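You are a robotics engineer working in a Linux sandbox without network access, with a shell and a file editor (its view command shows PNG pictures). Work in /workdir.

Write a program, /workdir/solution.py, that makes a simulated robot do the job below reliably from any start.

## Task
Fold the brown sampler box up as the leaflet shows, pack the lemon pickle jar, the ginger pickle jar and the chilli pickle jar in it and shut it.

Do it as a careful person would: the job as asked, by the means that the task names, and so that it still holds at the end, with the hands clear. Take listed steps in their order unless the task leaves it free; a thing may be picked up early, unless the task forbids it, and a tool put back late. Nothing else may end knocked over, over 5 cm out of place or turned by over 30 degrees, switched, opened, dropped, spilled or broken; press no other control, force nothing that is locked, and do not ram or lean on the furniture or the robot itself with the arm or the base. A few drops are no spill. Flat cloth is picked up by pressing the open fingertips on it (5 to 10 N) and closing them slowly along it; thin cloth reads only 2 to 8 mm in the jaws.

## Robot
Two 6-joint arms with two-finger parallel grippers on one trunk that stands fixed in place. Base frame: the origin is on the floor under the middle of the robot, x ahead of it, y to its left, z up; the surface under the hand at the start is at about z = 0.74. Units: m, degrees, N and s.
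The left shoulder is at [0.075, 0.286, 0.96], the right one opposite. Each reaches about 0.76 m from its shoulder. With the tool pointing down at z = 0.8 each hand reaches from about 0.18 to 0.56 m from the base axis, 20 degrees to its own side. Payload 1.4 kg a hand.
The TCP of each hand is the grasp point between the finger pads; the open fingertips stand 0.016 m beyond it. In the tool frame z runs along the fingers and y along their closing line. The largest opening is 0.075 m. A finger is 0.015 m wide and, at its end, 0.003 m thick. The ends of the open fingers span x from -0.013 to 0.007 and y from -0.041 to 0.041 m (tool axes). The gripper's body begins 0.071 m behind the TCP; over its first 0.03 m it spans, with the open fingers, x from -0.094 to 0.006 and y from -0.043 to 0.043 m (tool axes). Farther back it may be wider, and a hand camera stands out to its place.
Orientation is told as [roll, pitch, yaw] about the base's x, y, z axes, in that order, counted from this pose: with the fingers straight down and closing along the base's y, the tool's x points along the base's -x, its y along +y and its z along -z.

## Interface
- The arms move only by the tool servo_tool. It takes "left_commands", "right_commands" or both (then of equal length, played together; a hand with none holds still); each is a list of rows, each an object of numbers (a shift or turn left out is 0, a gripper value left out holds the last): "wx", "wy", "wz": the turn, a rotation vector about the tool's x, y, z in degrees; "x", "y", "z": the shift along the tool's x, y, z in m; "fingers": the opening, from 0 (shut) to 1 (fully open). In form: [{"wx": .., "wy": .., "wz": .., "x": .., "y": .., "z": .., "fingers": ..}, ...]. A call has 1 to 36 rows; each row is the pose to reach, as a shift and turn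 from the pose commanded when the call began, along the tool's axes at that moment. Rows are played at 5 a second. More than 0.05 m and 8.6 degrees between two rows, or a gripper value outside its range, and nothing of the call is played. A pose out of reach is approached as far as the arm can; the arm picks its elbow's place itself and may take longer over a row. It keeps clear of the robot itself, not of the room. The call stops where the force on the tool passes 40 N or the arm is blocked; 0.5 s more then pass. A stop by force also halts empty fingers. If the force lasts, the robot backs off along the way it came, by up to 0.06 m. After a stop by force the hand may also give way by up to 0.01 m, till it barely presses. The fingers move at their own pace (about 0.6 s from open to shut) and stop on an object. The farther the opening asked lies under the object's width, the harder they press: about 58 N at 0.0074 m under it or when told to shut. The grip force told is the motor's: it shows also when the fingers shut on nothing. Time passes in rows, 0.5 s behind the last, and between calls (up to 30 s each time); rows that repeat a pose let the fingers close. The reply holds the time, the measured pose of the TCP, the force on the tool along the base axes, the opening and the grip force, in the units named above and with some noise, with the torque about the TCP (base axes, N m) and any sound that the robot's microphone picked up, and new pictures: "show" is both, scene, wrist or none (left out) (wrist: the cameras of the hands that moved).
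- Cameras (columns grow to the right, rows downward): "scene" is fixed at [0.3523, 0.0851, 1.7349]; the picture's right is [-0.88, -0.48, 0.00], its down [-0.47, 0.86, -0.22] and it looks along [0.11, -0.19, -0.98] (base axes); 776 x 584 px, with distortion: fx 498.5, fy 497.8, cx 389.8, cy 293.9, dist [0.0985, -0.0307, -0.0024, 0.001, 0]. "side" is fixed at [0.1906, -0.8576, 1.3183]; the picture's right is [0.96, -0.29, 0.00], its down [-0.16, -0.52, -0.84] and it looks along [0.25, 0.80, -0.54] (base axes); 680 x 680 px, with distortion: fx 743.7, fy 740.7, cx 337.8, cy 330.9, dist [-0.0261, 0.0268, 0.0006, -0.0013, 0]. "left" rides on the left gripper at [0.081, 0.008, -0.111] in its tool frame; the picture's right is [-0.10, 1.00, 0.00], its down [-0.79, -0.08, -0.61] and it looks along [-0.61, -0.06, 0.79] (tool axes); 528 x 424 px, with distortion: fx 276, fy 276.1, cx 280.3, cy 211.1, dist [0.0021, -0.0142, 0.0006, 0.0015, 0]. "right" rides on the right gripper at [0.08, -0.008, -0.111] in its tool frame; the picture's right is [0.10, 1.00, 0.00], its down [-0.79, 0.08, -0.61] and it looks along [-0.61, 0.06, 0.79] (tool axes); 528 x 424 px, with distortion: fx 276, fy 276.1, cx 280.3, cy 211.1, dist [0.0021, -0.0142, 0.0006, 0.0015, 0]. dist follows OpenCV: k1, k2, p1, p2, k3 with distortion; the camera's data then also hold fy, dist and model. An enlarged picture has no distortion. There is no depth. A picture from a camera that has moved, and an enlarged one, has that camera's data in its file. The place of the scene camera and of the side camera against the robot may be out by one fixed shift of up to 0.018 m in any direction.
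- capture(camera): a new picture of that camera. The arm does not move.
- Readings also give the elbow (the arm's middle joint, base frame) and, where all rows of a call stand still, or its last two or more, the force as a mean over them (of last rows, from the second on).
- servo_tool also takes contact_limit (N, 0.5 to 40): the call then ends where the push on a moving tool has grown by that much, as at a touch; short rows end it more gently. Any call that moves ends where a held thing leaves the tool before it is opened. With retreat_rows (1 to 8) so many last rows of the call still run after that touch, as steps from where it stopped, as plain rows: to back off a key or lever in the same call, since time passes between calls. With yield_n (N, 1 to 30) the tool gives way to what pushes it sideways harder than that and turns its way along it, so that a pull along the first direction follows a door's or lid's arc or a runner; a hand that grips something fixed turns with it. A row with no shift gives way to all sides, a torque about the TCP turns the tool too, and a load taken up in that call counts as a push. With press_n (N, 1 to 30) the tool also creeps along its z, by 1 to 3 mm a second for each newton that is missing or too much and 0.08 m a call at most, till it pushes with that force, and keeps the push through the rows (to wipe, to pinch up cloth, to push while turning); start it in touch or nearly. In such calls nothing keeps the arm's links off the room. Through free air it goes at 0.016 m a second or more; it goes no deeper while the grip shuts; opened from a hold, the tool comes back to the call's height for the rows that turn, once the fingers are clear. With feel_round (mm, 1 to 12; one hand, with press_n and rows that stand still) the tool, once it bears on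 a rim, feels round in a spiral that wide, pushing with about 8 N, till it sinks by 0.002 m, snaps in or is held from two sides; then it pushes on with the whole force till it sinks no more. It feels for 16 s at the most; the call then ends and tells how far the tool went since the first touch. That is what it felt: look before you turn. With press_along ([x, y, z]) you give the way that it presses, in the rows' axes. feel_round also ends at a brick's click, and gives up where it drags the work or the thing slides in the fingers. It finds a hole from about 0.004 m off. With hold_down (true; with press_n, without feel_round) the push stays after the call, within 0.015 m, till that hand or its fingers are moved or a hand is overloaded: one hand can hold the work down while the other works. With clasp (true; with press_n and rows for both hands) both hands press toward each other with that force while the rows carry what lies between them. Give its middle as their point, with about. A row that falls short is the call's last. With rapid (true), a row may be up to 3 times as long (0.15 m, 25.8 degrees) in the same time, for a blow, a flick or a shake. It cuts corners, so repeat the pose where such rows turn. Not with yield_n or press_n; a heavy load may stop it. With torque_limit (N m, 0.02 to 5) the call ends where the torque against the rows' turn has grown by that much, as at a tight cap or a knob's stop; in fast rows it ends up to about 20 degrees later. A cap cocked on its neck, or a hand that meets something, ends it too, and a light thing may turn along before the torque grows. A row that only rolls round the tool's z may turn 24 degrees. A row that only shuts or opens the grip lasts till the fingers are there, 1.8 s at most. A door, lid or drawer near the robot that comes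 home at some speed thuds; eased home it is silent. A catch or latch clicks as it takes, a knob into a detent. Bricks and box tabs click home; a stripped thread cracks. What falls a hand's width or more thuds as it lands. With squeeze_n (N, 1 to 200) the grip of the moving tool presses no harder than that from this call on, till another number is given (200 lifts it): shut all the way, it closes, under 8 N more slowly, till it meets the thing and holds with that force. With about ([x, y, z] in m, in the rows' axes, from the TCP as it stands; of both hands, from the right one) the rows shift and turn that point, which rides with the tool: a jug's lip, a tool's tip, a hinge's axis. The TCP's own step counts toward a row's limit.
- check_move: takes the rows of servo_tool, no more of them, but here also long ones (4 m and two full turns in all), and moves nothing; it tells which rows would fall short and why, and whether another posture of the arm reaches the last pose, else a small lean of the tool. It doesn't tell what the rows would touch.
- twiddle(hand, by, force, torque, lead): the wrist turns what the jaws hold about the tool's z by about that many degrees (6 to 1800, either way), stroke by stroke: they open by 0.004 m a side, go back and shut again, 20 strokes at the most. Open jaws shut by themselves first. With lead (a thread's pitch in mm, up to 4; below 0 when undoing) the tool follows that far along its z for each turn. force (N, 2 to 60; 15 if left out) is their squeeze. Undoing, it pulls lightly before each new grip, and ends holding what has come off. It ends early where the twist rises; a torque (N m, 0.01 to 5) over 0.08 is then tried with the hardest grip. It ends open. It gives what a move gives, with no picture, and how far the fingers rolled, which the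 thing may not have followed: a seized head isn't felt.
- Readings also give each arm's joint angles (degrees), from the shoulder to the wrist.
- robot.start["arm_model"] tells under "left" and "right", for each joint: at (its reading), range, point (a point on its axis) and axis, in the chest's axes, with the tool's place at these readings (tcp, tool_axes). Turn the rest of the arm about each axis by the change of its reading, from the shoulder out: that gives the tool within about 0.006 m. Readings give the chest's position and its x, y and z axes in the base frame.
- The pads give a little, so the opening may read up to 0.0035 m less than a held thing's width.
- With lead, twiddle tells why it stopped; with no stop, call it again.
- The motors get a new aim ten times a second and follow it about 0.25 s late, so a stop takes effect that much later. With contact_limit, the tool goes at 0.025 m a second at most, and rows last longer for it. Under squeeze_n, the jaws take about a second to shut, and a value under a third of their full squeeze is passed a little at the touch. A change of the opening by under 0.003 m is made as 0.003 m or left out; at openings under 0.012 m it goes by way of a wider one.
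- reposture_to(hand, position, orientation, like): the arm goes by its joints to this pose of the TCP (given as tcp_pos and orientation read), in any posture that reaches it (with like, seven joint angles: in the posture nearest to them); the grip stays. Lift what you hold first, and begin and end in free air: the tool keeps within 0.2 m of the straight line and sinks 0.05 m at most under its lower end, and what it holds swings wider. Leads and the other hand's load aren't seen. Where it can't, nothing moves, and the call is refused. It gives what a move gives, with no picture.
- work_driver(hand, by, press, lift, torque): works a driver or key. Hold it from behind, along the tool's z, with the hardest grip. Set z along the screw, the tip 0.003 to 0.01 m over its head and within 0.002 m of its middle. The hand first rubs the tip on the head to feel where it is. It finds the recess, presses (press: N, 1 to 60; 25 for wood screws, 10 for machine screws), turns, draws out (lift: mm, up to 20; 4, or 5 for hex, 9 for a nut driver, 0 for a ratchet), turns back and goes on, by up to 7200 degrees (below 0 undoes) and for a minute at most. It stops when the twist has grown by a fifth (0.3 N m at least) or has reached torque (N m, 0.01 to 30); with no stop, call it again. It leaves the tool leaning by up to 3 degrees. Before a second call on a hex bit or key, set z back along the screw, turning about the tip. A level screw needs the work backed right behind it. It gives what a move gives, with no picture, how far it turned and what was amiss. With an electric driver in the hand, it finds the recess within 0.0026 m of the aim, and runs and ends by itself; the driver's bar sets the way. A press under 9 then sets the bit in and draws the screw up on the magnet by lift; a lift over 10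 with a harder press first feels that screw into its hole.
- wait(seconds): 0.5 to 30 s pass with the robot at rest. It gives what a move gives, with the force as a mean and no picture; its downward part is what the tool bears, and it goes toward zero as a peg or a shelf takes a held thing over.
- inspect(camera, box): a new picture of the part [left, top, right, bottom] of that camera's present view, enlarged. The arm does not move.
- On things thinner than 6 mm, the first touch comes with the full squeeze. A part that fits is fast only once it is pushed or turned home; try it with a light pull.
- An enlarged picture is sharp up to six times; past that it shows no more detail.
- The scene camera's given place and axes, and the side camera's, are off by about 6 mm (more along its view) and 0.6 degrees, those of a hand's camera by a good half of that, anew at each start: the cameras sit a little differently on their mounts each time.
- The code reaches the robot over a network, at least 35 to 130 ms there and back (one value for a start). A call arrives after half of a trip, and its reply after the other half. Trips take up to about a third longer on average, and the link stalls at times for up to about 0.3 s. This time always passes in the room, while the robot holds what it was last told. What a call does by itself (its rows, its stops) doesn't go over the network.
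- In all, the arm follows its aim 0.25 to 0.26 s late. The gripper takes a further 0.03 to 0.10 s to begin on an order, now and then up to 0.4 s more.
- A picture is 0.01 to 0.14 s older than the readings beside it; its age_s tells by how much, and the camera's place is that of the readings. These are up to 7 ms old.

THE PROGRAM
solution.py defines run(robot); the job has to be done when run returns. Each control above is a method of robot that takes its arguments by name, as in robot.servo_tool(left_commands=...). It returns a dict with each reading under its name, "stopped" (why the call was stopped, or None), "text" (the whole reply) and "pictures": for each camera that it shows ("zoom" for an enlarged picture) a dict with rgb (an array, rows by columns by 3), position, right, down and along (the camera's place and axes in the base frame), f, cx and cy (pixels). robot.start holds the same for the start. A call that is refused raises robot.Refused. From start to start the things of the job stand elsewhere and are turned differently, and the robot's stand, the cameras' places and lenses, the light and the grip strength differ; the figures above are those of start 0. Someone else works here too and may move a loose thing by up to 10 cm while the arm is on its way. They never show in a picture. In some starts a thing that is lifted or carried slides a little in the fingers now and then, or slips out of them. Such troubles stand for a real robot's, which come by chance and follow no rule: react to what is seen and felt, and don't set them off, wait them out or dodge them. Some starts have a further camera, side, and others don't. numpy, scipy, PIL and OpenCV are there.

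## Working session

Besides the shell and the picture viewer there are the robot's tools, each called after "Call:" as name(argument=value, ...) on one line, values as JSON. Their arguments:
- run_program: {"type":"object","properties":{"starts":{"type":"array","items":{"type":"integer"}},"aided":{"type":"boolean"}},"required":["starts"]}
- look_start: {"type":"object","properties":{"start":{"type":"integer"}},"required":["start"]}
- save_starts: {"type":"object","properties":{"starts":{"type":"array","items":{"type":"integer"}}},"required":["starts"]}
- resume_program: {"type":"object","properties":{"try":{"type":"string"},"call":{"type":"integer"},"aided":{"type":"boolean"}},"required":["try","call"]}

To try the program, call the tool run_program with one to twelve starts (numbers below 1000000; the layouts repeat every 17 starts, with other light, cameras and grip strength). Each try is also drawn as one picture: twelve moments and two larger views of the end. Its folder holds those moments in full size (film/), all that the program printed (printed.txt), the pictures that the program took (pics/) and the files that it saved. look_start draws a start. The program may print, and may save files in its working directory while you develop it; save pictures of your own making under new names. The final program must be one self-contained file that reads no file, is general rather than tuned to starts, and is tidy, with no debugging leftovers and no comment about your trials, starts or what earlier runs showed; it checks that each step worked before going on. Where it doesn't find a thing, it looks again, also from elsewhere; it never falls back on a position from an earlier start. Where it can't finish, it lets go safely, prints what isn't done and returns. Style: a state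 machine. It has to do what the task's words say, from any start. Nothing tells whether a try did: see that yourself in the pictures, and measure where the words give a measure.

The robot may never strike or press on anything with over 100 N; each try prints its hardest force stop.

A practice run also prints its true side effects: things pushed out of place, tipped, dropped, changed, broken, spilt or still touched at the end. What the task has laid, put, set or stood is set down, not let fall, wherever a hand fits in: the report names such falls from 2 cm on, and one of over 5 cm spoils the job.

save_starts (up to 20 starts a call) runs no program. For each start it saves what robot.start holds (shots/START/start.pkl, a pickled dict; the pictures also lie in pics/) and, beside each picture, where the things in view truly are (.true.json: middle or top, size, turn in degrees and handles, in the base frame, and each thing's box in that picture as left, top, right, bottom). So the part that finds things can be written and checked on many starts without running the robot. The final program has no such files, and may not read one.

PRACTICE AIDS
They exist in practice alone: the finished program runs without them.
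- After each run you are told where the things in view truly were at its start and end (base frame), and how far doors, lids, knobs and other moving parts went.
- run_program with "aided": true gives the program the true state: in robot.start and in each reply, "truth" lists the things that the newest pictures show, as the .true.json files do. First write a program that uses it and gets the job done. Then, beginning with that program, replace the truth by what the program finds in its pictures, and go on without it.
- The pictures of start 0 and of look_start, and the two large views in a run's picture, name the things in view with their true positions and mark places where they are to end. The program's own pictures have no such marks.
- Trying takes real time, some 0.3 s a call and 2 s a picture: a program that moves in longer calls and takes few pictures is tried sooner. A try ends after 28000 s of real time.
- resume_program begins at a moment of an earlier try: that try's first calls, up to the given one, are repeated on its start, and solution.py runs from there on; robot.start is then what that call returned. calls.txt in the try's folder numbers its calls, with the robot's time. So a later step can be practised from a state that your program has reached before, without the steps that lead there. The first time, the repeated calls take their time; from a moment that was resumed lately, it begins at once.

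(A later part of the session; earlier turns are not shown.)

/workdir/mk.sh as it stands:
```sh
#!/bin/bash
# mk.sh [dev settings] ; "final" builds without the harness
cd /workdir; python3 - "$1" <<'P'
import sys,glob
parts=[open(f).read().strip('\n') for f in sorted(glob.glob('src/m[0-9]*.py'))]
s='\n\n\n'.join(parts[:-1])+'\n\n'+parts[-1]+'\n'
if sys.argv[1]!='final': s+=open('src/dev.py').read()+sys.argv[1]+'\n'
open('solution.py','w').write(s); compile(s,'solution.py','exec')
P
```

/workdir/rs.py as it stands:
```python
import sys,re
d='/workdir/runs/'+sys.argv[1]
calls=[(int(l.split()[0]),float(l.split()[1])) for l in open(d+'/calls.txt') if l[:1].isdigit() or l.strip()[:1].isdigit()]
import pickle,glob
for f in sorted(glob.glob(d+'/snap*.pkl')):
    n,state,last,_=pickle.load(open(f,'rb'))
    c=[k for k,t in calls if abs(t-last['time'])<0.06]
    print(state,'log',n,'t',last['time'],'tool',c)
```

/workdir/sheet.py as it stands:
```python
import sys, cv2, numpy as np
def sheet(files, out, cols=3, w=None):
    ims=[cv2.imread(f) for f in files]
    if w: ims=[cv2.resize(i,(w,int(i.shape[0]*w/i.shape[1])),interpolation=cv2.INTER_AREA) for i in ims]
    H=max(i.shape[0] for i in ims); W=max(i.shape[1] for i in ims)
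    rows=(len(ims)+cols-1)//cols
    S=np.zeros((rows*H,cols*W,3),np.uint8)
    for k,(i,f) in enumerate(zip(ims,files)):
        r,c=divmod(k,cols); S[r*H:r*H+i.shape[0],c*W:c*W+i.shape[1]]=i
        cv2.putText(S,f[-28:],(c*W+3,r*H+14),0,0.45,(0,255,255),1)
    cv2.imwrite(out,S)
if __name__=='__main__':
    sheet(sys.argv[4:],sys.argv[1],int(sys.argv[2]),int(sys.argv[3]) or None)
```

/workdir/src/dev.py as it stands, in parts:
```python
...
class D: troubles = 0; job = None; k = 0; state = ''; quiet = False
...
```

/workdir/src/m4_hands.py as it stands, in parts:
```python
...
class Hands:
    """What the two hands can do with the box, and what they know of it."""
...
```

```bash
cd /workdir && for r in 226 227 223 229; do echo == $r; grep -E "lower_lid|tuck_flap" runs/125_start$r/trace.txt | grep -v travel | cut -c1-120 | head -26; sed -n '/== lower_lid/,$p' runs/125_start$r/log.txt | grep -E "^  a" | cut -c1-200; done
```

```text
== 226
355 lower_lid:2213 l tip[91.  0. 45.] F[ 1. -1.  2.] |3| w0.0 g41
358 lower_lid:2217 r tip[-106.    1.   63.] F[-1. -2. -3.] |3| w75.0 g0
359 lower_lid:2220 l tip[85.  2. 45.] F[ 7. -1. -0.] |7| w0.0 g41
359 lower_lid:2220 r tip[-79.   1.  70.] F[-12.  -1.   2.] |12| w75.0 g0
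360 lower_lid:2222 r tip[-57.  -0.  55.] F[-8.  4.  2.] |9| w75.0 g0
361 lower_lid:2223 l tip[137.  -0.  60.] F[ 1.  3. -0.] |3| w0.0 g41
364 tuck_flap:2239 l tip[ 53. -13.  94.] F[16.  5. 21.] |27| w23.5 g0
365 tuck_flap:2241 l tip[78.  0. 53.] F[ 3.  2. 15.] |15| w61.3 g0
366 tuck_flap:2242 l tip[139.   1. 106.] F[-1.  2. -1.] |2| w60.3 g0
366 tuck_flap:2242 r tip[-102.   12.  125.] F[ 2. -2. -0.] |3| w75.0 g0
389 lower_lid:2213 l tip[90.  1. 44.] F[ 1. -0.  2.] |2| w0.0 g40
392 lower_lid:2217 r tip[-106.    1.   62.] F[-0. -1. -3.] |3| w75.0 g0
393 lower_lid:2220 l tip[84.  2. 47.] F[ 7. -3.  1.] |8| w0.0 g39
393 lower_lid:2220 r tip[-79.   2.  70.] F[-14.   1.   7.] |15| w75.0 g0
394 lower_lid:2222 r tip[-57.   1.  55.] F[-8.  3. -1.] |9| w75.0 g0
395 lower_lid:2223 l tip[136.   2.  60.] F[-1.  1. -2.] |3| w0.0 g39
398 tuck_flap:2239 l tip[55. -5. 78.] F[ 4. -4. -1.] |5| w24.6 g2
399 tuck_flap:2241 l tip[82. -1. 49.] F[-0.  0.  3.] |3| w61.7 g0
400 tuck_flap:2242 l tip[140.   0. 107.] F[-1.  6. -0.] |6| w60.3 g0
400 tuck_flap:2242 r tip[-104.   11.  123.] F[ 1. -4. -1.] |4| w75.0 g0
  a139 LS lower_lid:2225 0:34.9/0.76 [bac 88] [lid 66] bac=87+2 lid=68-2 box(396 -18 77 t0) err(1 0 -0.2)
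  a141 LS tuck_flap:2245 0:27.9/0.74 [bac 59] [lid 54] [fla 56] bac=57+2 lid=57-2 fla=53+3 box(399 -21 75 t0)
  a143-145 
  a146 LS recover:2321 0:30.5/0.77 [bac 52] [lid 53] [fla 59] fla=53+6
  a150 R approach<lower_lid:2216 0:12.1/0.98 bac=50+0 lid=54-0 FBea=89+3 NBea=89+6 err(2 3 -0.1)
  a151 LS lower_lid:2225 0:26.7/0.74 [bac 88] [lid 67] bac=87+1 lid=67+0 fla=53+1 FBea=94-2 box(403 -12 76 t0) err(1 1 -0.5)
  a153 LS tuck_flap:2245 0:27.6/0.83 [bac 89] [lid 89] [fla 90] lid=92-3 fla=88+2 FBea=90+3 box(406 -12 74 t0)
  a155 R approach<press_lid:2272 0:15.7/0.92 lid=92-6
  a156 LS inspect:2281 0:37.6/0.85 [bac 88] [lid 92] [fla 87] top=82-5 inn=97+5 lid=95-2 fla=85+2
== 227
338 lower_lid:2213 l tip[89. -0. 44.] F[1. 3. 1.] |3| w0.0 g39
341 lower_lid:2217 r tip[-106.    0.   63.] F[ 0. -1. -3.] |3| w74.8 g0
342 lower_lid:2220 l tip[86.  1. 45.] F[ 9. -2. -0.] |9| w0.0 g38
342 lower_lid:2220 r tip[-79.   1.  69.] F[-12.   2.   5.] |13| w75.0 g0
343 lower_lid:2222 r tip[-57.  -0.  55.] F[-7.  1. -1.] |7| w75.0 g1
344 lower_lid:2223 l tip[135.   1.  60.] F[-0.  1. -3.] |3| w0.0 g38
347 tuck_flap:2239 l tip[ 55. -10.  94.] F[16.  5. 20.] |26| w23.6 g0
348 tuck_flap:2241 l tip[77. -1. 54.] F[ 2.  3. 11.] |12| w61.5 g0
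349 tuck_flap:2242 l tip[139.  -0. 107.] F[-0. -2. -1.] |2| w59.8 g0
349 tuck_flap:2242 r tip[-106.   12.  124.] F[ 2. -4. -2.] |5| w74.8 g0
382 lower_lid:2213 l tip[89. -1. 43.] F[ 1. -3. -0.] |3| w0.0 g38
385 lower_lid:2217 r tip[-106.    0.   63.] F[-0.  1. -4.] |4| w74.8 g1
386 lower_lid:2220 l tip[85.  1. 45.] F[9. 3. 0.] |10| w0.0 g39
386 lower_lid:2220 r tip[-79.   1.  71.] F[-14.   2.   6.] |16| w74.6 g0
387 lower_lid:2222 r tip[-58.   0.  54.] F[-8.  2.  1.] |9| w75.0 g1
388 lower_lid:2223 l tip[135.   0.  60.] F[ 0. -1. -2.] |2| w0.0 g39
391 tuck_flap:2239 l tip[62. -1. 70.] F[ 7. -0.  2.] |7| w25.2 g2
392 tuck_flap:2241 l tip[80. -1. 48.] F[1. 1. 4.] |4| w61.5 g0
393 tuck_flap:2242 l tip[139.  -0. 106.] F[ 1. -5. -1.] |6| w60.5 g0
393 tuck_flap:2242 r tip[-105.   11.  124.] F[ 2. -3. -2.] |4| w74.8 g0
  a133 R approach<lower_lid:2216 0:10.5/0.98 fla=69-3 box(396 -36 73 t0)
  a134 LS lower_lid:2225 0:29.4/0.83 [bac 86] [lid 69] bac=86-0 lid=70-0 fla=69+1 box(402 -23 73 t0) err(-1 1 -0.8)
  a136 LS tuck_flap:2245 0:26.4/0.71 [bac 57] [lid 55] [fla 62] bac=56+1 lid=57-2 fla=54+8 Fwi=94+6 box(405 -26 70 t0)
  a138-140 
  a141 LS recover:2321 0:38.1/0.83 [bac 51] [lid 57] [fla 55] fla=54+1 Fwi=94-2
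  a145 SL carry<place_box:2176 0:26.7/0.68 bac=50-1 NBea=88+6 box(399 -32 73 t0)
  a148 R approach<lower_lid:2216 0:10.3/0.94 FBea=88+1 box(398 -35 73 t0) err(-1 4 -0.5)
  a149 LS lower_lid:2225 0:25.4/0.71 [bac 86] [lid 69] bac=86-0 lid=69-0 Nwi=93-0 box(404 -23 73 t0) err(-2 2 -0.4)
  a151 LS tuck_flap:2245 0:35.2/0.86 [bac 90] [lid 89] [fla 90] lid=92-3 fla=87+3
  a154 LS inspect:2281 0:40.2/0.86 [bac 87] [lid 91] [fla 90] top=92-15 inn=87+14 Nwa=90-3
== 223
323 lower_lid:2213 l tip[89. -1. 43.] F[ 1. -1.  2.] |2| w0.0 g43
326 lower_lid:2217 r tip[-106.   -0.   63.] F[ 0.  1. -5.] |5| w74.5 g0
327 lower_lid:2220 l tip[85.  1. 44.] F[10.  0.  1.] |10| w0.0 g43
327 lower_lid:2220 r tip[-79.   0.  70.] F[-14.   0.   6.] |15| w74.5 g0
328 lower_lid:2222 r tip[-58.  -1.  54.] F[-9.  3.  1.] |10| w74.9 g2
329 lower_lid:2223 l tip[135.  -1.  61.] F[-1. -5. -3.] |5| w0.0 g43
332 tuck_flap:2239 l tip[55. -1. 74.] F[2. 2. 1.] |4| w25.2 g1
333 tuck_flap:2241 l tip[80. -1. 49.] F[0. 0. 2.] |2| w61.2 g0
334 tuck_flap:2242 l tip[139.   0. 106.] F[ 0. -6. -1.] |6| w60.2 g0
334 tuck_flap:2242 r tip[-105.   11.  124.] F[ 2. -3. -1.] |3| w74.5 g0
  a119 L approach<lower_lid:2212 0:10.9/0.89 NBea=89-1
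  a120 R approach<lower_lid:2216 0:10.3/0.98 box(399 -34 75 t0) err(-1 5 0.2)
  a121 LS lower_lid:2225 0:34.3/0.80 [bac 86] [lid 68] bac=86+1 lid=69-1 fla=68+1 box(404 -21 75 t0) err(-1 2 0.2)
  a123 LS tuck_flap:2245 0:39.9/0.89 [bac 87] [lid 88] [fla 90] lid=92-5 fla=87+3
  a125 R approach<press_lid:2272 0:13.2/0.93 Fwi=93+7
  a126 LS inspect:2281 0:41.2/0.85 [bac 87] [lid 91] [fla 88] top=92-15 inn=87+15
== 229
333 lower_lid:2213 l tip[88. -3. 43.] F[1. 1. 2.] |2| w0.0 g41
336 lower_lid:2217 r tip[-106.    0.   63.] F[ 0. -1. -4.] |4| w74.8 g0
337 lower_lid:2220 l tip[86. -2. 44.] F[ 9. -2.  1.] |9| w0.0 g41
337 lower_lid:2220 r tip[-80.   1.  69.] F[-15.   0.   6.] |16| w74.8 g0
338 lower_lid:2222 r tip[-58.  -1.  54.] F[-8. -0.  1.] |8| w75.0 g1
339 lower_lid:2223 l tip[133.  -2.  60.] F[-0. -0. -2.] |2| w0.0 g40
342 tuck_flap:2239 l tip[54. -3. 74.] F[ 3. -1.  3.] |4| w24.9 g2
343 tuck_flap:2241 l tip[77. -4. 48.] F[-1. -0.  3.] |3| w61.3 g0
344 tuck_flap:2242 l tip[137.  -4. 105.] F[-0. -2. -2.] |2| w60.1 g0
344 tuck_flap:2242 r tip[-106.   11.  124.] F[ 2. -4. -1.] |5| w74.8 g0
  a128 R approach<lower_lid:2216 0:10.5/0.99 box(398 -34 76 t0) err(-1 6 -0.5)
  a129 LS lower_lid:2225 0:27.8/0.79 [bac 85] [lid 67] bac=86-1 lid=69-2 fla=68+2 box(403 -20 76 t0) err(-1 3 -0.3)
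  a131 LS tuck_flap:2245 0:31.4/0.74 [bac 90] [lid 90] [fla 90] bac=88+3 lid=93-3 fla=86+4
  a134 LS inspect:2281 0:35.7/0.81 [bac 87] [lid 91] [fla 90]
```

```bash
cd /workdir && python3 rs.py 125_start226 | tail -12; python3 rs.py 125_start227 | tail -12; ls runs/125_start226/pics | grep side | head -2; ls runs/125_start227/pics | grep side | head -2; grep -n "PANELS" -A22 src/m1_box.py | head -60
```

```text
pack log 294 t 683.0 tool [294]
pack log 301 t 697.4 tool [300]
pack log 317 t 728.5 tool [316]
pack log 333 t 760.6 tool [332]
pack log 349 t 792.5 tool [348]
lower_lid log 352 t 796.8 tool [350]
tuck_flap log 363 t 815.1 tool [361]
recover log 372 t 827.2 tool [366]
lower_lid log 386 t 852.5 tool [385]
tuck_flap log 397 t 873.4 tool [395]
press_lid log 404 t 885.8 tool [400]
inspect log 411 t 915.1 tool [411]
flap log 253 t 610.8 tool [251]
pack log 273 t 653.2 tool [273]
pack log 299 t 702.9 tool [298]
pack log 316 t 733.0 tool [315]
pack log 332 t 762.5 tool [331]
lower_lid log 335 t 766.9 tool [333]
tuck_flap log 346 t 789.7 tool [344]
recover log 356 t 801.6 tool [349]
lower_lid log 379 t 851.9 tool [379]
tuck_flap log 390 t 872.5 tool [388]
press_lid log 397 t 884.6 tool [393]
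inspect log 404 t 915.1 tool [404]
000_side.json
000_side.png
000_side.json
000_side.png
30:PANELS = blank()
31:NAMES = list(PANELS)
32-SLOTS = [[(75, s * 26.5), (80.7, s * 26.5), (80.7, s * 63.3), (75, s * 63.3)] for s in SIDES]
33-HALF = 1.5
34-
35-
36-def unfold(angles):
37-    """Rotation and shift of each panel, from the flat blank's mid plane to the box frame."""
38-    Rs, ts = [np.eye(3)], [np.array([0, 0, HALF])]
39-    for name, angle in zip(NAMES[1:], angles):
40:        parent, point, (ou, ov), _ = PANELS[name]
41-        i, point, Q = NAMES.index(parent), np.array([*point, 0.0]), turn([ov * angle, -ou * angle, 0])
42-        ts.append(ts[i] + Rs[i] @ (point - Q @ point))
43-        Rs.append(Rs[i] @ Q)
44-    return np.array(Rs), np.array(ts)
45-
46-
47-class Outline:
48-    """Points along all cuts and creases of the blank, and a map that names the panel at a flat point."""
49-    ORIGIN = np.array([350, 140])
50-
51-    def __init__(self, spacing=5.0):
52-        self.map = np.full((560, 1120), -1, np.int16)
53-        for i, name in enumerate(NAMES):
54:            cv2.fillPoly(self.map, [self.cell(PANELS[name][3])], i)
55-        cv2.fillPoly(self.map, [self.cell(slot) for slot in SLOTS], -1)
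56-        rows = []
57:        for i, corners in [(i, PANELS[name][3]) for i, name in enumerate(NAMES)] + [(0, slot) for slot in SLOTS]:
58-            corners = np.array(corners, float)
59-            for a, b in zip(corners, np.roll(corners, -1, 0)):
60-                n = int(np.linalg.norm(b - a) / spacing)
61-                out = unit([b[1] - a[1], a[0] - b[0]]) if n else None
62-                for k in range(n):
63-                    p = a + (b - a) * (k + 0.5) / n
64-                    out = out if self.panel_at(p - out * 1.5) == i else -out
65-                    j = self.panel_at(p + out)
66:                    joined = j >= 0 and PANELS[name][0] == NAMES[j]
67:                    if joined or j < 0 or PANELS[NAMES[j]][0] != name:
68-                        rows.append([i, j if joined else -1, *p, 0, *out, 0])
69-        rows = np.array(rows)
70-        self.panel, self.parent = rows[:, 0].astype(int), rows[:, 1].astype(int)
71-        self.point, self.out = rows[:, 2:5], rows[:, 5:8]
72-        grid = np.stack(np.meshgrid(np.arange(-340, 200, 7.0), np.arange(-133, 134, 7.0), 0), -1).reshape(-1, 3)
73-        self.cloud = np.vstack([grid[self.panel_at(grid) >= 0], self.point])
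74-        self.cloud_panel = np.r_[self.panel_at(grid)[self.panel_at(grid) >= 0], self.panel]
75-
76-    def cell(self, p):
77-        return np.round((np.clip(np.array(p)[..., :2], (-349, -139), (209, 139)) + self.ORIGIN) * 2).astype(np.int32)
78-
79-    def panel_at(self, p):
80-        ij = self.cell(p)
81-        return self.map[ij[..., 1], ij[..., 0]]
82-
83-    def surface(self, angles):
84-        """Points all over the card, in the box frame."""
85-        Rs, ts = unfold(angles)
86-        return np.einsum('nij,nj->ni', Rs[self.cloud_panel], self.cloud) + ts[self.cloud_panel]
87-
88-    def depths(self, Rs, ts, eye, targets):
89-        """Where the rays from the eye to the targets meet each panel (1: at the target; inf: not at all)."""
```

```bash
cd /workdir && sed -n 1,30p src/m1_box.py && cat >> src/dev.py <<'EOF'
SPLIT = {}
_go = Hands.go
def go(job, hand, aims, **k):
    cuts = SPLIT.get((D.state, len(aims)), [])
    for a, b in zip([0] + cuts, cuts + [None]): _go(job, hand, aims[a:b], **k)
Hands.go = go
EOF
./mk.sh "WATCH={'tuck_flap':'side'};RECOVER=False;FROM='tuck_flap';STOP='press_lid';SPLIT={('tuck_flap',21):[3,4,8,12,16,17,18,19]}"
```

```text
# ---------------------------------------------------------------- the carton

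def mirrored(half):
    return half + [(u, -v) for u, v in reversed(half)]


def blank():
    """Panels of the flat blank: name -> (parent, point on the crease, way outward, outline)."""
    panels = {
        'base': (None, (0, 0), (1, 0), mirrored([(86.5, 81.5), (-86.5, 81.5)])),
        'front': ('base', (86.5, 0), (1, 0), mirrored([(135.6, 81.5), (86.5, 81.5)])),
        'top': ('front', (135.6, 0), (1, 0), mirrored([(142.5, 79), (135.6, 79)])),
        'inner': ('top', (142.5, 0), (1, 0), mirrored([(189, 28), (192.6, 30), (192.6, 60), (189, 62), (189, 78), (142.5, 78)])),
        'back': ('base', (-86.5, 0), (-1, 0), mirrored([(-86.5, 81.5), (-135.4, 81.5)])),
        'lid': ('back', (-135.4, 0), (-1, 0), mirrored([(-135.4, 77), (-298.4, 77)])),
        'flap': ('lid', (-298.4, 0), (-1, 0), mirrored([(-298.4, 71), (-338, 61)])),
    }
    for s, side in SIDES.items():
        def out(points):
            return [(u, s * v) for u, v in points]
        panels[side + ' wall'] = ('base', (0, s * 81.5), (0, s), out([(83.2, 81.5), (83.2, 131), (-83.2, 131), (-83.2, 81.5)]))
        panels[side + ' front ear'] = (side + ' wall', (83.2, 0), (1, 0), out([(83.2, 84), (141, 84), (141, 120), (119, 130), (83.2, 130)]))
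        panels[side + ' back ear'] = (side + ' wall', (-83.2, 0), (-1, 0), out([(-83.2, 84), (-140, 84), (-140, 120), (-119, 130), (-83.2, 130)]))
        panels[side + ' wing'] = ('lid', (0, s * 77), (0, s), out([(-140.4, 77), (-144.4, 89), (-153.4, 99), (-166.4, 108), (-184.4, 117), (-276, 117), (-291, 77)]))
    return panels


SIDES = {1: 'near', -1: 'far'}
PANELS = blank()
```

Call:
resume_program(try="125_start226", call=361, aided=true)

```text
start 226: the program ran to its end; ended at 837 s after 29 calls; force stops 0; side effects: sampler lid is still touched; picture: runs/126_start226/film.png
truly, at the start (base frame, m): brown sampler box middle [0.308, -0.092, 0.741], turned 136.0 degrees; lemon pickle jar middle [0.474, 0.193, 0.76], turned 18.0 degrees; brown sampler box inside top [0.307, -0.093, 0.743], turned 136.0 degrees; ginger pickle jar middle [0.609, 0.067, 0.76], turned -161.0 degrees; chilli pickle jar middle [0.706, 0.008, 0.76], turned -179.0 degrees; brown sampler box left side middle [0.385, -0.165, 0.741], turned to 0.0 degrees (shut 90.0, open 0.0); brown sampler box left back ear middle [0.308, -0.245, 0.741], turned to 0.0 degrees (shut 90.0, open 0.0); brown sampler box right front ear middle [0.309, 0.063, 0.741], turned to -0.0 degrees (shut 90.0, open 0.0); brown sampler box back wall middle [0.231, -0.172, 0.741], turned to -0.0 degrees (shut 90.0, open 0.0); brown sampler box inner wall middle [0.423, 0.029, 0.741], turned to 0.0 degrees (shut 90.0, open 0.0); brown sampler box left front ear middle [0.462, -0.083, 0.741], turned to -0.0 degrees (shut 90.0, open 0.0); brown sampler box wall top middle [0.404, 0.009, 0.741], turned to -0.0 degrees (shut 90.0, open 0.0); brown sampler box front wall middle [0.385,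 -0.011, 0.741], turned to -0.0 degrees (shut 90.0, open 0.0); brown sampler box left lid wing middle [0.226, -0.317, 0.741], turned to 0.0 degrees (shut 90.0, open 0.0); brown sampler box right side middle [0.231, -0.018, 0.741], turned to 0.0 degrees (shut 90.0, open 0.0); brown sampler box lid middle [0.158, -0.249, 0.741], turned to 0.0 degrees (shut 90.0, open 0.0)
truly, at the end (base frame, m): brown sampler box middle [0.4, -0.022, 0.741], turned 164.0 degrees; lemon pickle jar middle [0.448, -0.01, 0.763], turned 28.0 degrees; brown sampler box inside top [0.4, -0.024, 0.743], turned 164.0 degrees; ginger pickle jar middle [0.397, -0.058, 0.763], turned -144.0 degrees; chilli pickle jar middle [0.391, 0.008, 0.763], turned -160.0 degrees; brown sampler box lid middle [0.378, -0.101, 0.858], turned to 56.3 degrees (shut 90.0, open 0.0); brown sampler box right lid wing middle [0.31, -0.062, 0.853], turned to 93.6 degrees (shut 90.0, open 0.0); brown sampler box wall top middle [0.423, 0.058, 0.791], turned to 76.5 degrees (shut 90.0, open 0.0); brown sampler box lid flap middle [0.392, -0.052, 0.937], turned to 52.8 degrees (shut 90.0, open 0.0); brown sampler box left lid wing middle [0.456, -0.104, 0.853], turned to 94.8 degrees (shut 90.0, open 0.0); brown sampler box front wall middle [0.424, 0.061, 0.766], turned to 89.6 degrees (shut 90.0, open 0.0); brown sampler box inner wall middle [0.422, 0.054, 0.768], turned to 102.4 degrees (shut 90.0, open 0.0); brown sampler box right front ear middle [0.373, 0.072, 0.767], turned to 89.6 degrees (shut 90.0, open 0.0); brown sampler box back wall middle [0.373, -0.119, 0.762], turned to 56.6 degrees (shut 90.0, open 0.0); brown sampler box right back ear middle [0.325, -0.088, 0.766], turned to 88.6 degrees (shut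 90.0, open 0.0); brown sampler box left back ear middle [0.43, -0.118, 0.766], turned to 88.7 degrees (shut 90.0, open 0.0)
truly, parts that move: brown sampler box left side turns from 90 (shut) to 0 (open) degrees: 0 at the start, 0 to 144.5 on the way, 88.7 at the end; brown sampler box left back ear turns from 90 (shut) to 0 (open) degrees: 0 at the start, -19.2 to 97.6 on the way, 88.7 at the end; brown sampler box right front ear turns from 90 (shut) to 0 (open) degrees: -0 at the start, -15.1 to 90.1 on the way, 89.6 at the end; brown sampler box back wall turns from 90 (shut) to 0 (open) degrees: -0 at the start, -1.6 to 90.6 on the way, 56.6 at the end; brown sampler box inner wall turns from 90 (shut) to 0 (open) degrees: 0 at the start, 0 to 109.9 on the way, 102.4 at the end; brown sampler box left front ear turns from 90 (shut) to 0 (open) degrees: -0 at the start, -18.8 to 90.9 on the way, 89.6 at the end; brown sampler box wall top turns from 90 (shut) to 0 (open) degrees: -0 at the start, -0.4 to 81.7 on the way, 76.5 at the end; brown sampler box front wall turns from 90 (shut) to 0 (open) degrees: -0 at the start, -0 to 90.5 on the way, 89.6 at the end
```

```bash
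cd /workdir; cat runs/126_start226/log.txt | cut -c1-200; python3 sheet.py v/a.png 4 400 $(ls runs/126_start226/pics/*side.png | sed -n 2,9p)
```

```text
resumed 0.0003 /workdir/runs/125_start226/snap363.pkl
== tuck_flap call 363 t815 cpu2
    tuck_flap:2239 l tip[ 57.   1. 121.] F[-2. -3.  1.] w51.0 g0 a0 fro=90+0 top=77+0 inn=102-0 bac=87+2 lid=68-2 FBea=93-1 Fwi=96-4 Nwa=89-1 NFea=90+1 NBea=90-1 Nwi=95+10 box(397 -18 77 t0)
    tuck_flap:2239 l tip[ 56.   1. 114.] F[1. 1. 1.] w41.2 g0 a1
    tuck_flap:2239 l tip[ 58.   1. 101.] F[2. 1. 2.] w34.2 g1 a2 lid=76-10 FFea=90+0
    tuck_flap:2239 l tip[59. -3. 95.] F[12.  3. 12.] w23.9 g1 a3 lid=80-14 FBea=89+3 box(398 -21 76 t0) err(-1 3 0.8)
    tuck_flap:2239 l tip[59. -3. 95.] F[11.  3. 11.] w23.9 g1 a4
    tuck_flap:2239 l tip[57. -5. 95.] F[12.  3. 13.] w23.7 g1 a5
    tuck_flap:2239 l tip[55. -8. 95.] F[15.  4. 18.] w23.7 g0 a6 box(400 -26 74 t0) err(-3 8 2.8)
    tuck_flap:2239 l tip[55. -8. 95.] F[19.  7. 22.] w23.5 g0 a7
    tuck_flap:2239 l tip[ 53. -11.  95.] F[17.  3. 20.] w23.3 g0 a8 box(401 -30 73 t0) err(-4 12 3.8)
    tuck_flap:2241 l tip[77. -1. 53.] F[ 2.  3. 15.] w61.1 g0 a9 bac=90-2 lid=87-21 box(400 -23 74 t0) err(-3 5 2.8)
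    tuck_flap:2242 l tip[139.   2. 105.] F[ 0.  2. -1.] w60.1 g0 a10 bac=57+32 lid=56+9 fla=53+16
    tuck_flap:2242 r tip[-103.   12.  126.] F[-1.  2. -1.] w75.0 g0 a11
  a12 LS tuck_flap:2245 0:29.5/0.75 [bac 58] [lid 55] [fla 56] bac=57+1 lid=56-2 fla=53+3 NBea=89+2 err(2 0 -0.2)
TROUBLE the flap did not go in [('tuck_flap', 2246)]
  a14-16 
END call 392 t833 cpu6
```

View /workdir/v/a.png

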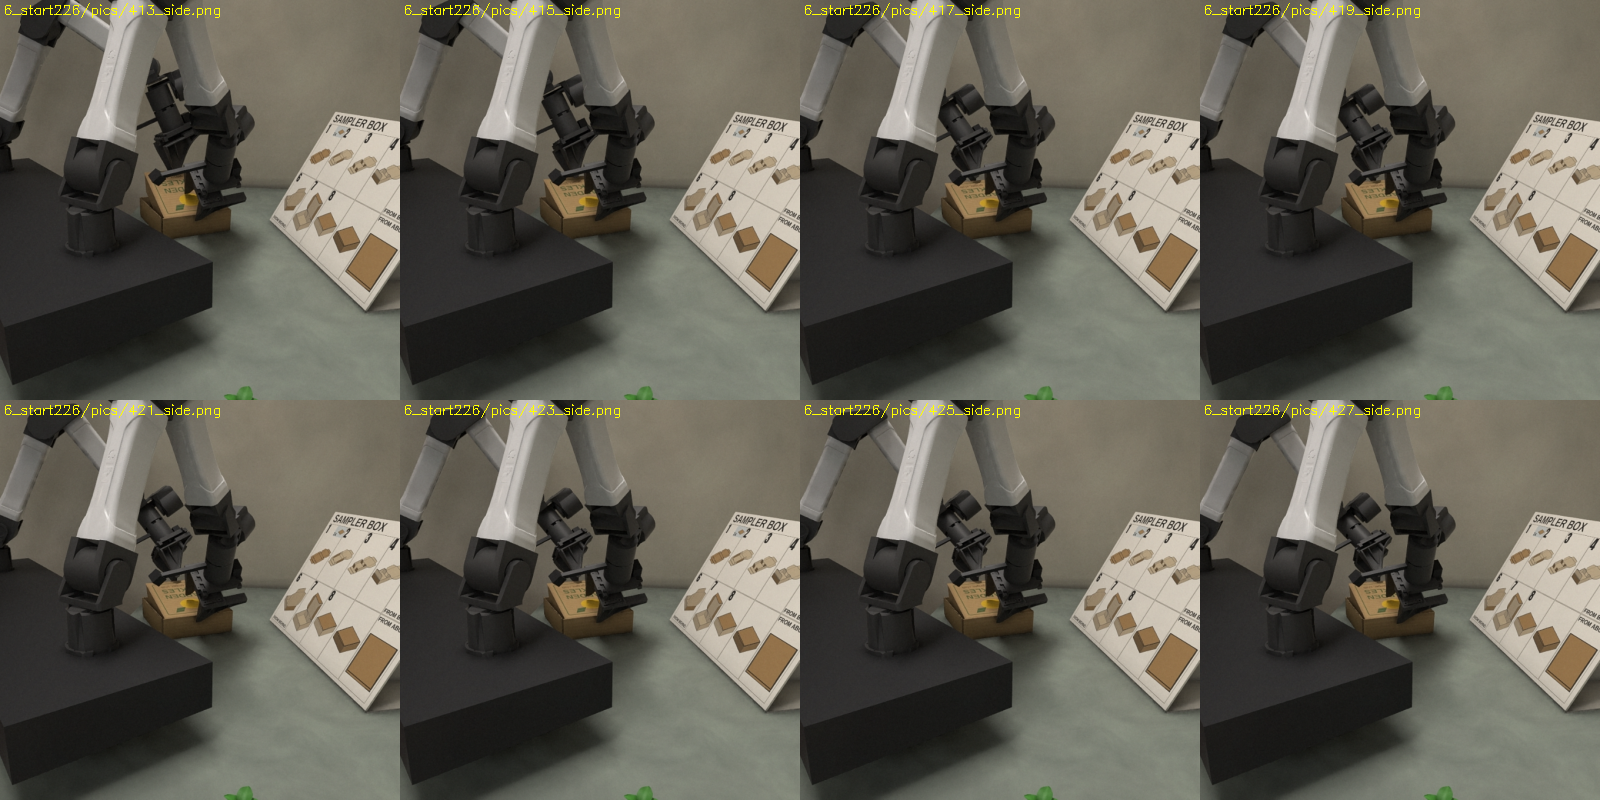

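```bash
cd /workdir && ./mk.sh "WATCH={'tuck_flap':'hand'};RECOVER=False;FROM='tuck_flap';STOP='press_lid';SPLIT={('tuck_flap',21):[3,4,6,8,10,12,16]}"
```

```text
(no output)
```

Call:
resume_program(try="125_start226", call=361, aided=true)

```text
start 226: the program ran to its end; ended at 836 s after 27 calls; force stops 0; side effects: sampler lid is still touched; picture: runs/127_start226/film.png
truly, at the start (base frame, m): brown sampler box middle [0.308, -0.092, 0.741], turned 136.0 degrees; lemon pickle jar middle [0.474, 0.193, 0.76], turned 18.0 degrees; brown sampler box inside top [0.307, -0.093, 0.743], turned 136.0 degrees; ginger pickle jar middle [0.609, 0.067, 0.76], turned -161.0 degrees; chilli pickle jar middle [0.706, 0.008, 0.76], turned -179.0 degrees; brown sampler box left side middle [0.385, -0.165, 0.741], turned to 0.0 degrees (shut 90.0, open 0.0); brown sampler box left back ear middle [0.308, -0.245, 0.741], turned to 0.0 degrees (shut 90.0, open 0.0); brown sampler box right front ear middle [0.309, 0.063, 0.741], turned to -0.0 degrees (shut 90.0, open 0.0); brown sampler box back wall middle [0.231, -0.172, 0.741], turned to -0.0 degrees (shut 90.0, open 0.0); brown sampler box inner wall middle [0.423, 0.029, 0.741], turned to 0.0 degrees (shut 90.0, open 0.0); brown sampler box left front ear middle [0.462, -0.083, 0.741], turned to -0.0 degrees (shut 90.0, open 0.0); brown sampler box wall top middle [0.404, 0.009, 0.741], turned to -0.0 degrees (shut 90.0, open 0.0); brown sampler box front wall middle [0.385, -0.011, 0.741], turned to -0.0 degrees (shut 90.0, open 0.0); brown sampler box left lid wing middle [0.226, -0.317, 0.741], turned to 0.0 degrees (shut 90.0, open 0.0); brown sampler box right side middle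 [0.231, -0.018, 0.741], turned to 0.0 degrees (shut 90.0, open 0.0); brown sampler box lid middle [0.158, -0.249, 0.741], turned to 0.0 degrees (shut 90.0, open 0.0)
truly, at the end (base frame, m): brown sampler box middle [0.399, -0.022, 0.741], turned 165.0 degrees; lemon pickle jar middle [0.446, -0.009, 0.763], turned 29.0 degrees; brown sampler box inside top [0.399, -0.024, 0.743], turned 165.0 degrees; ginger pickle jar middle [0.396, -0.057, 0.763], turned -143.0 degrees; chilli pickle jar middle [0.39, 0.008, 0.763], turned -159.0 degrees; brown sampler box lid middle [0.378, -0.102, 0.858], turned to 56.2 degrees (shut 90.0, open 0.0); brown sampler box right lid wing middle [0.31, -0.064, 0.853], turned to 93.8 degrees (shut 90.0, open 0.0); brown sampler box wall top middle [0.42, 0.059, 0.791], turned to 76.6 degrees (shut 90.0, open 0.0); brown sampler box lid flap middle [0.391, -0.053, 0.938], turned to 52.7 degrees (shut 90.0, open 0.0); brown sampler box left lid wing middle [0.455, -0.103, 0.853], turned to 95.1 degrees (shut 90.0, open 0.0); brown sampler box front wall middle [0.421, 0.062, 0.766], turned to 89.6 degrees (shut 90.0, open 0.0); brown sampler box inner wall middle [0.419, 0.055, 0.768], turned to 102.3 degrees (shut 90.0, open 0.0); brown sampler box back wall middle [0.373, -0.119, 0.762], turned to 56.4 degrees (shut 90.0, open 0.0); brown sampler box right front ear middle [0.369, 0.072, 0.767], turned to 89.6 degrees (shut 90.0, open 0.0); brown sampler box right back ear middle [0.325, -0.089, 0.766], turned to 88.6 degrees (shut 90.0, open 0.0); brown sampler box left back ear middle [0.43, -0.117, 0.766], turned to 88.7 degrees (shut 90.0, open 0.0)
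truly, parts that move: brown sampler box left side turns from 90 (shut) to 0 (open) degrees: 0 at the start, 0 to 89 on the way, 89 at the end; brown sampler box left back ear turns from 90 (shut) to 0 (open) degrees: 0 at the start, 0 to 93 on the way, 88.7 at the end; brown sampler box right front ear turns from 90 (shut) to 0 (open) degrees: -0 at the start, -0 to 89.6 on the way, 89.6 at the end; brown sampler box back wall turns from 90 (shut) to 0 (open) degrees: -0 at the start, -0 to 90.3 on the way, 56.4 at the end; brown sampler box inner wall turns from 90 (shut) to 0 (open) degrees: 0 at the start, 0 to 102.3 on the way, 102.3 at the end; brown sampler box left front ear turns from 90 (shut) to 0 (open) degrees: -0 at the start, -0 to -0 on the way, -0 at the end; brown sampler box wall top turns from 90 (shut) to 0 (open) degrees: -0 at the start, -0 to 76.6 on the way, 76.6 at the end; brown sampler box front wall turns from 90 (shut) to 0 (open) degrees: -0 at the start, -0 to 89.9 on the way, 89.6 at the end
```

```bash
cd /workdir; cat runs/127_start226/log.txt | cut -c1-200; python3 sheet.py v/a.png 4 420 $(ls runs/127_start226/pics/*left.png | sed -n 2,9p)
```

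```text
resumed 0.0 /workdir/runs/126_start226/snap363.pkl
== tuck_flap call 363 t815 cpu0
    tuck_flap:2239 l tip[ 57.   1. 121.] F[-2. -3.  1.] w51.0 g0 a0 fro=90+0 top=77+0 inn=102-0 bac=87+2 lid=68-2 fla=68+0 Fwa=89-1 Fwi=96-4 Nwa=89-1 NFea=90+1 NBea=90-1 Nwi=95+10 box(397 -18 77 t0)
    tuck_flap:2239 l tip[ 56.   1. 113.] F[ 0. -0.  2.] w40.9 g0 a1
    tuck_flap:2239 l tip[ 58.   1. 107.] F[-1. -5. -1.] w37.2 g1 a2 lid=71-6 fla=72-4
    tuck_flap:2239 l tip[ 56.   0. 102.] F[-1. -5.  0.] w34.2 g0 a3 lid=78-13
    tuck_flap:2239 l tip[60.  0. 95.] F[4. 0. 3.] w28.8 g2 a4 lid=80-15 fla=75-6
    tuck_flap:2239 l tip[59. -3. 93.] F[9. 1. 9.] w26.2 g2 a5 box(398 -21 76 t0) err(-1 3 0.8)
    tuck_flap:2239 l tip[59. -3. 93.] F[9. 2. 9.] w26.0 g2 a6
    tuck_flap:2239 l tip[ 55. -10.  93.] F[18.  5. 21.] w25.4 g0 a7 box(401 -28 73 t0) err(-4 10 3.8)
    tuck_flap:2241 l tip[77. -1. 53.] F[ 1.  2. 15.] w61.3 g0 a8 bac=90-2 lid=87-21 fla=27+41 box(399 -22 75 t0) err(-2 4 1.8)
    tuck_flap:2242 l tip[139.   1. 106.] F[ 0. -3. -2.] w60.1 g0 a9 bac=56+32 lid=56+9 fla=53+16 FBea=89+3
    tuck_flap:2242 r tip[-106.   10.  124.] F[ 2. -4. -2.] w75.0 g0 a10
  a11 LS tuck_flap:2245 0:18.6/0.71 [bac 59] [lid 67] [fla 62] bac=56+2 fla=53+9 err(2 0 0.0)
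TROUBLE the flap did not go in [('tuck_flap', 2246)]
  a13-15 
END call 390 t832 cpu4
```

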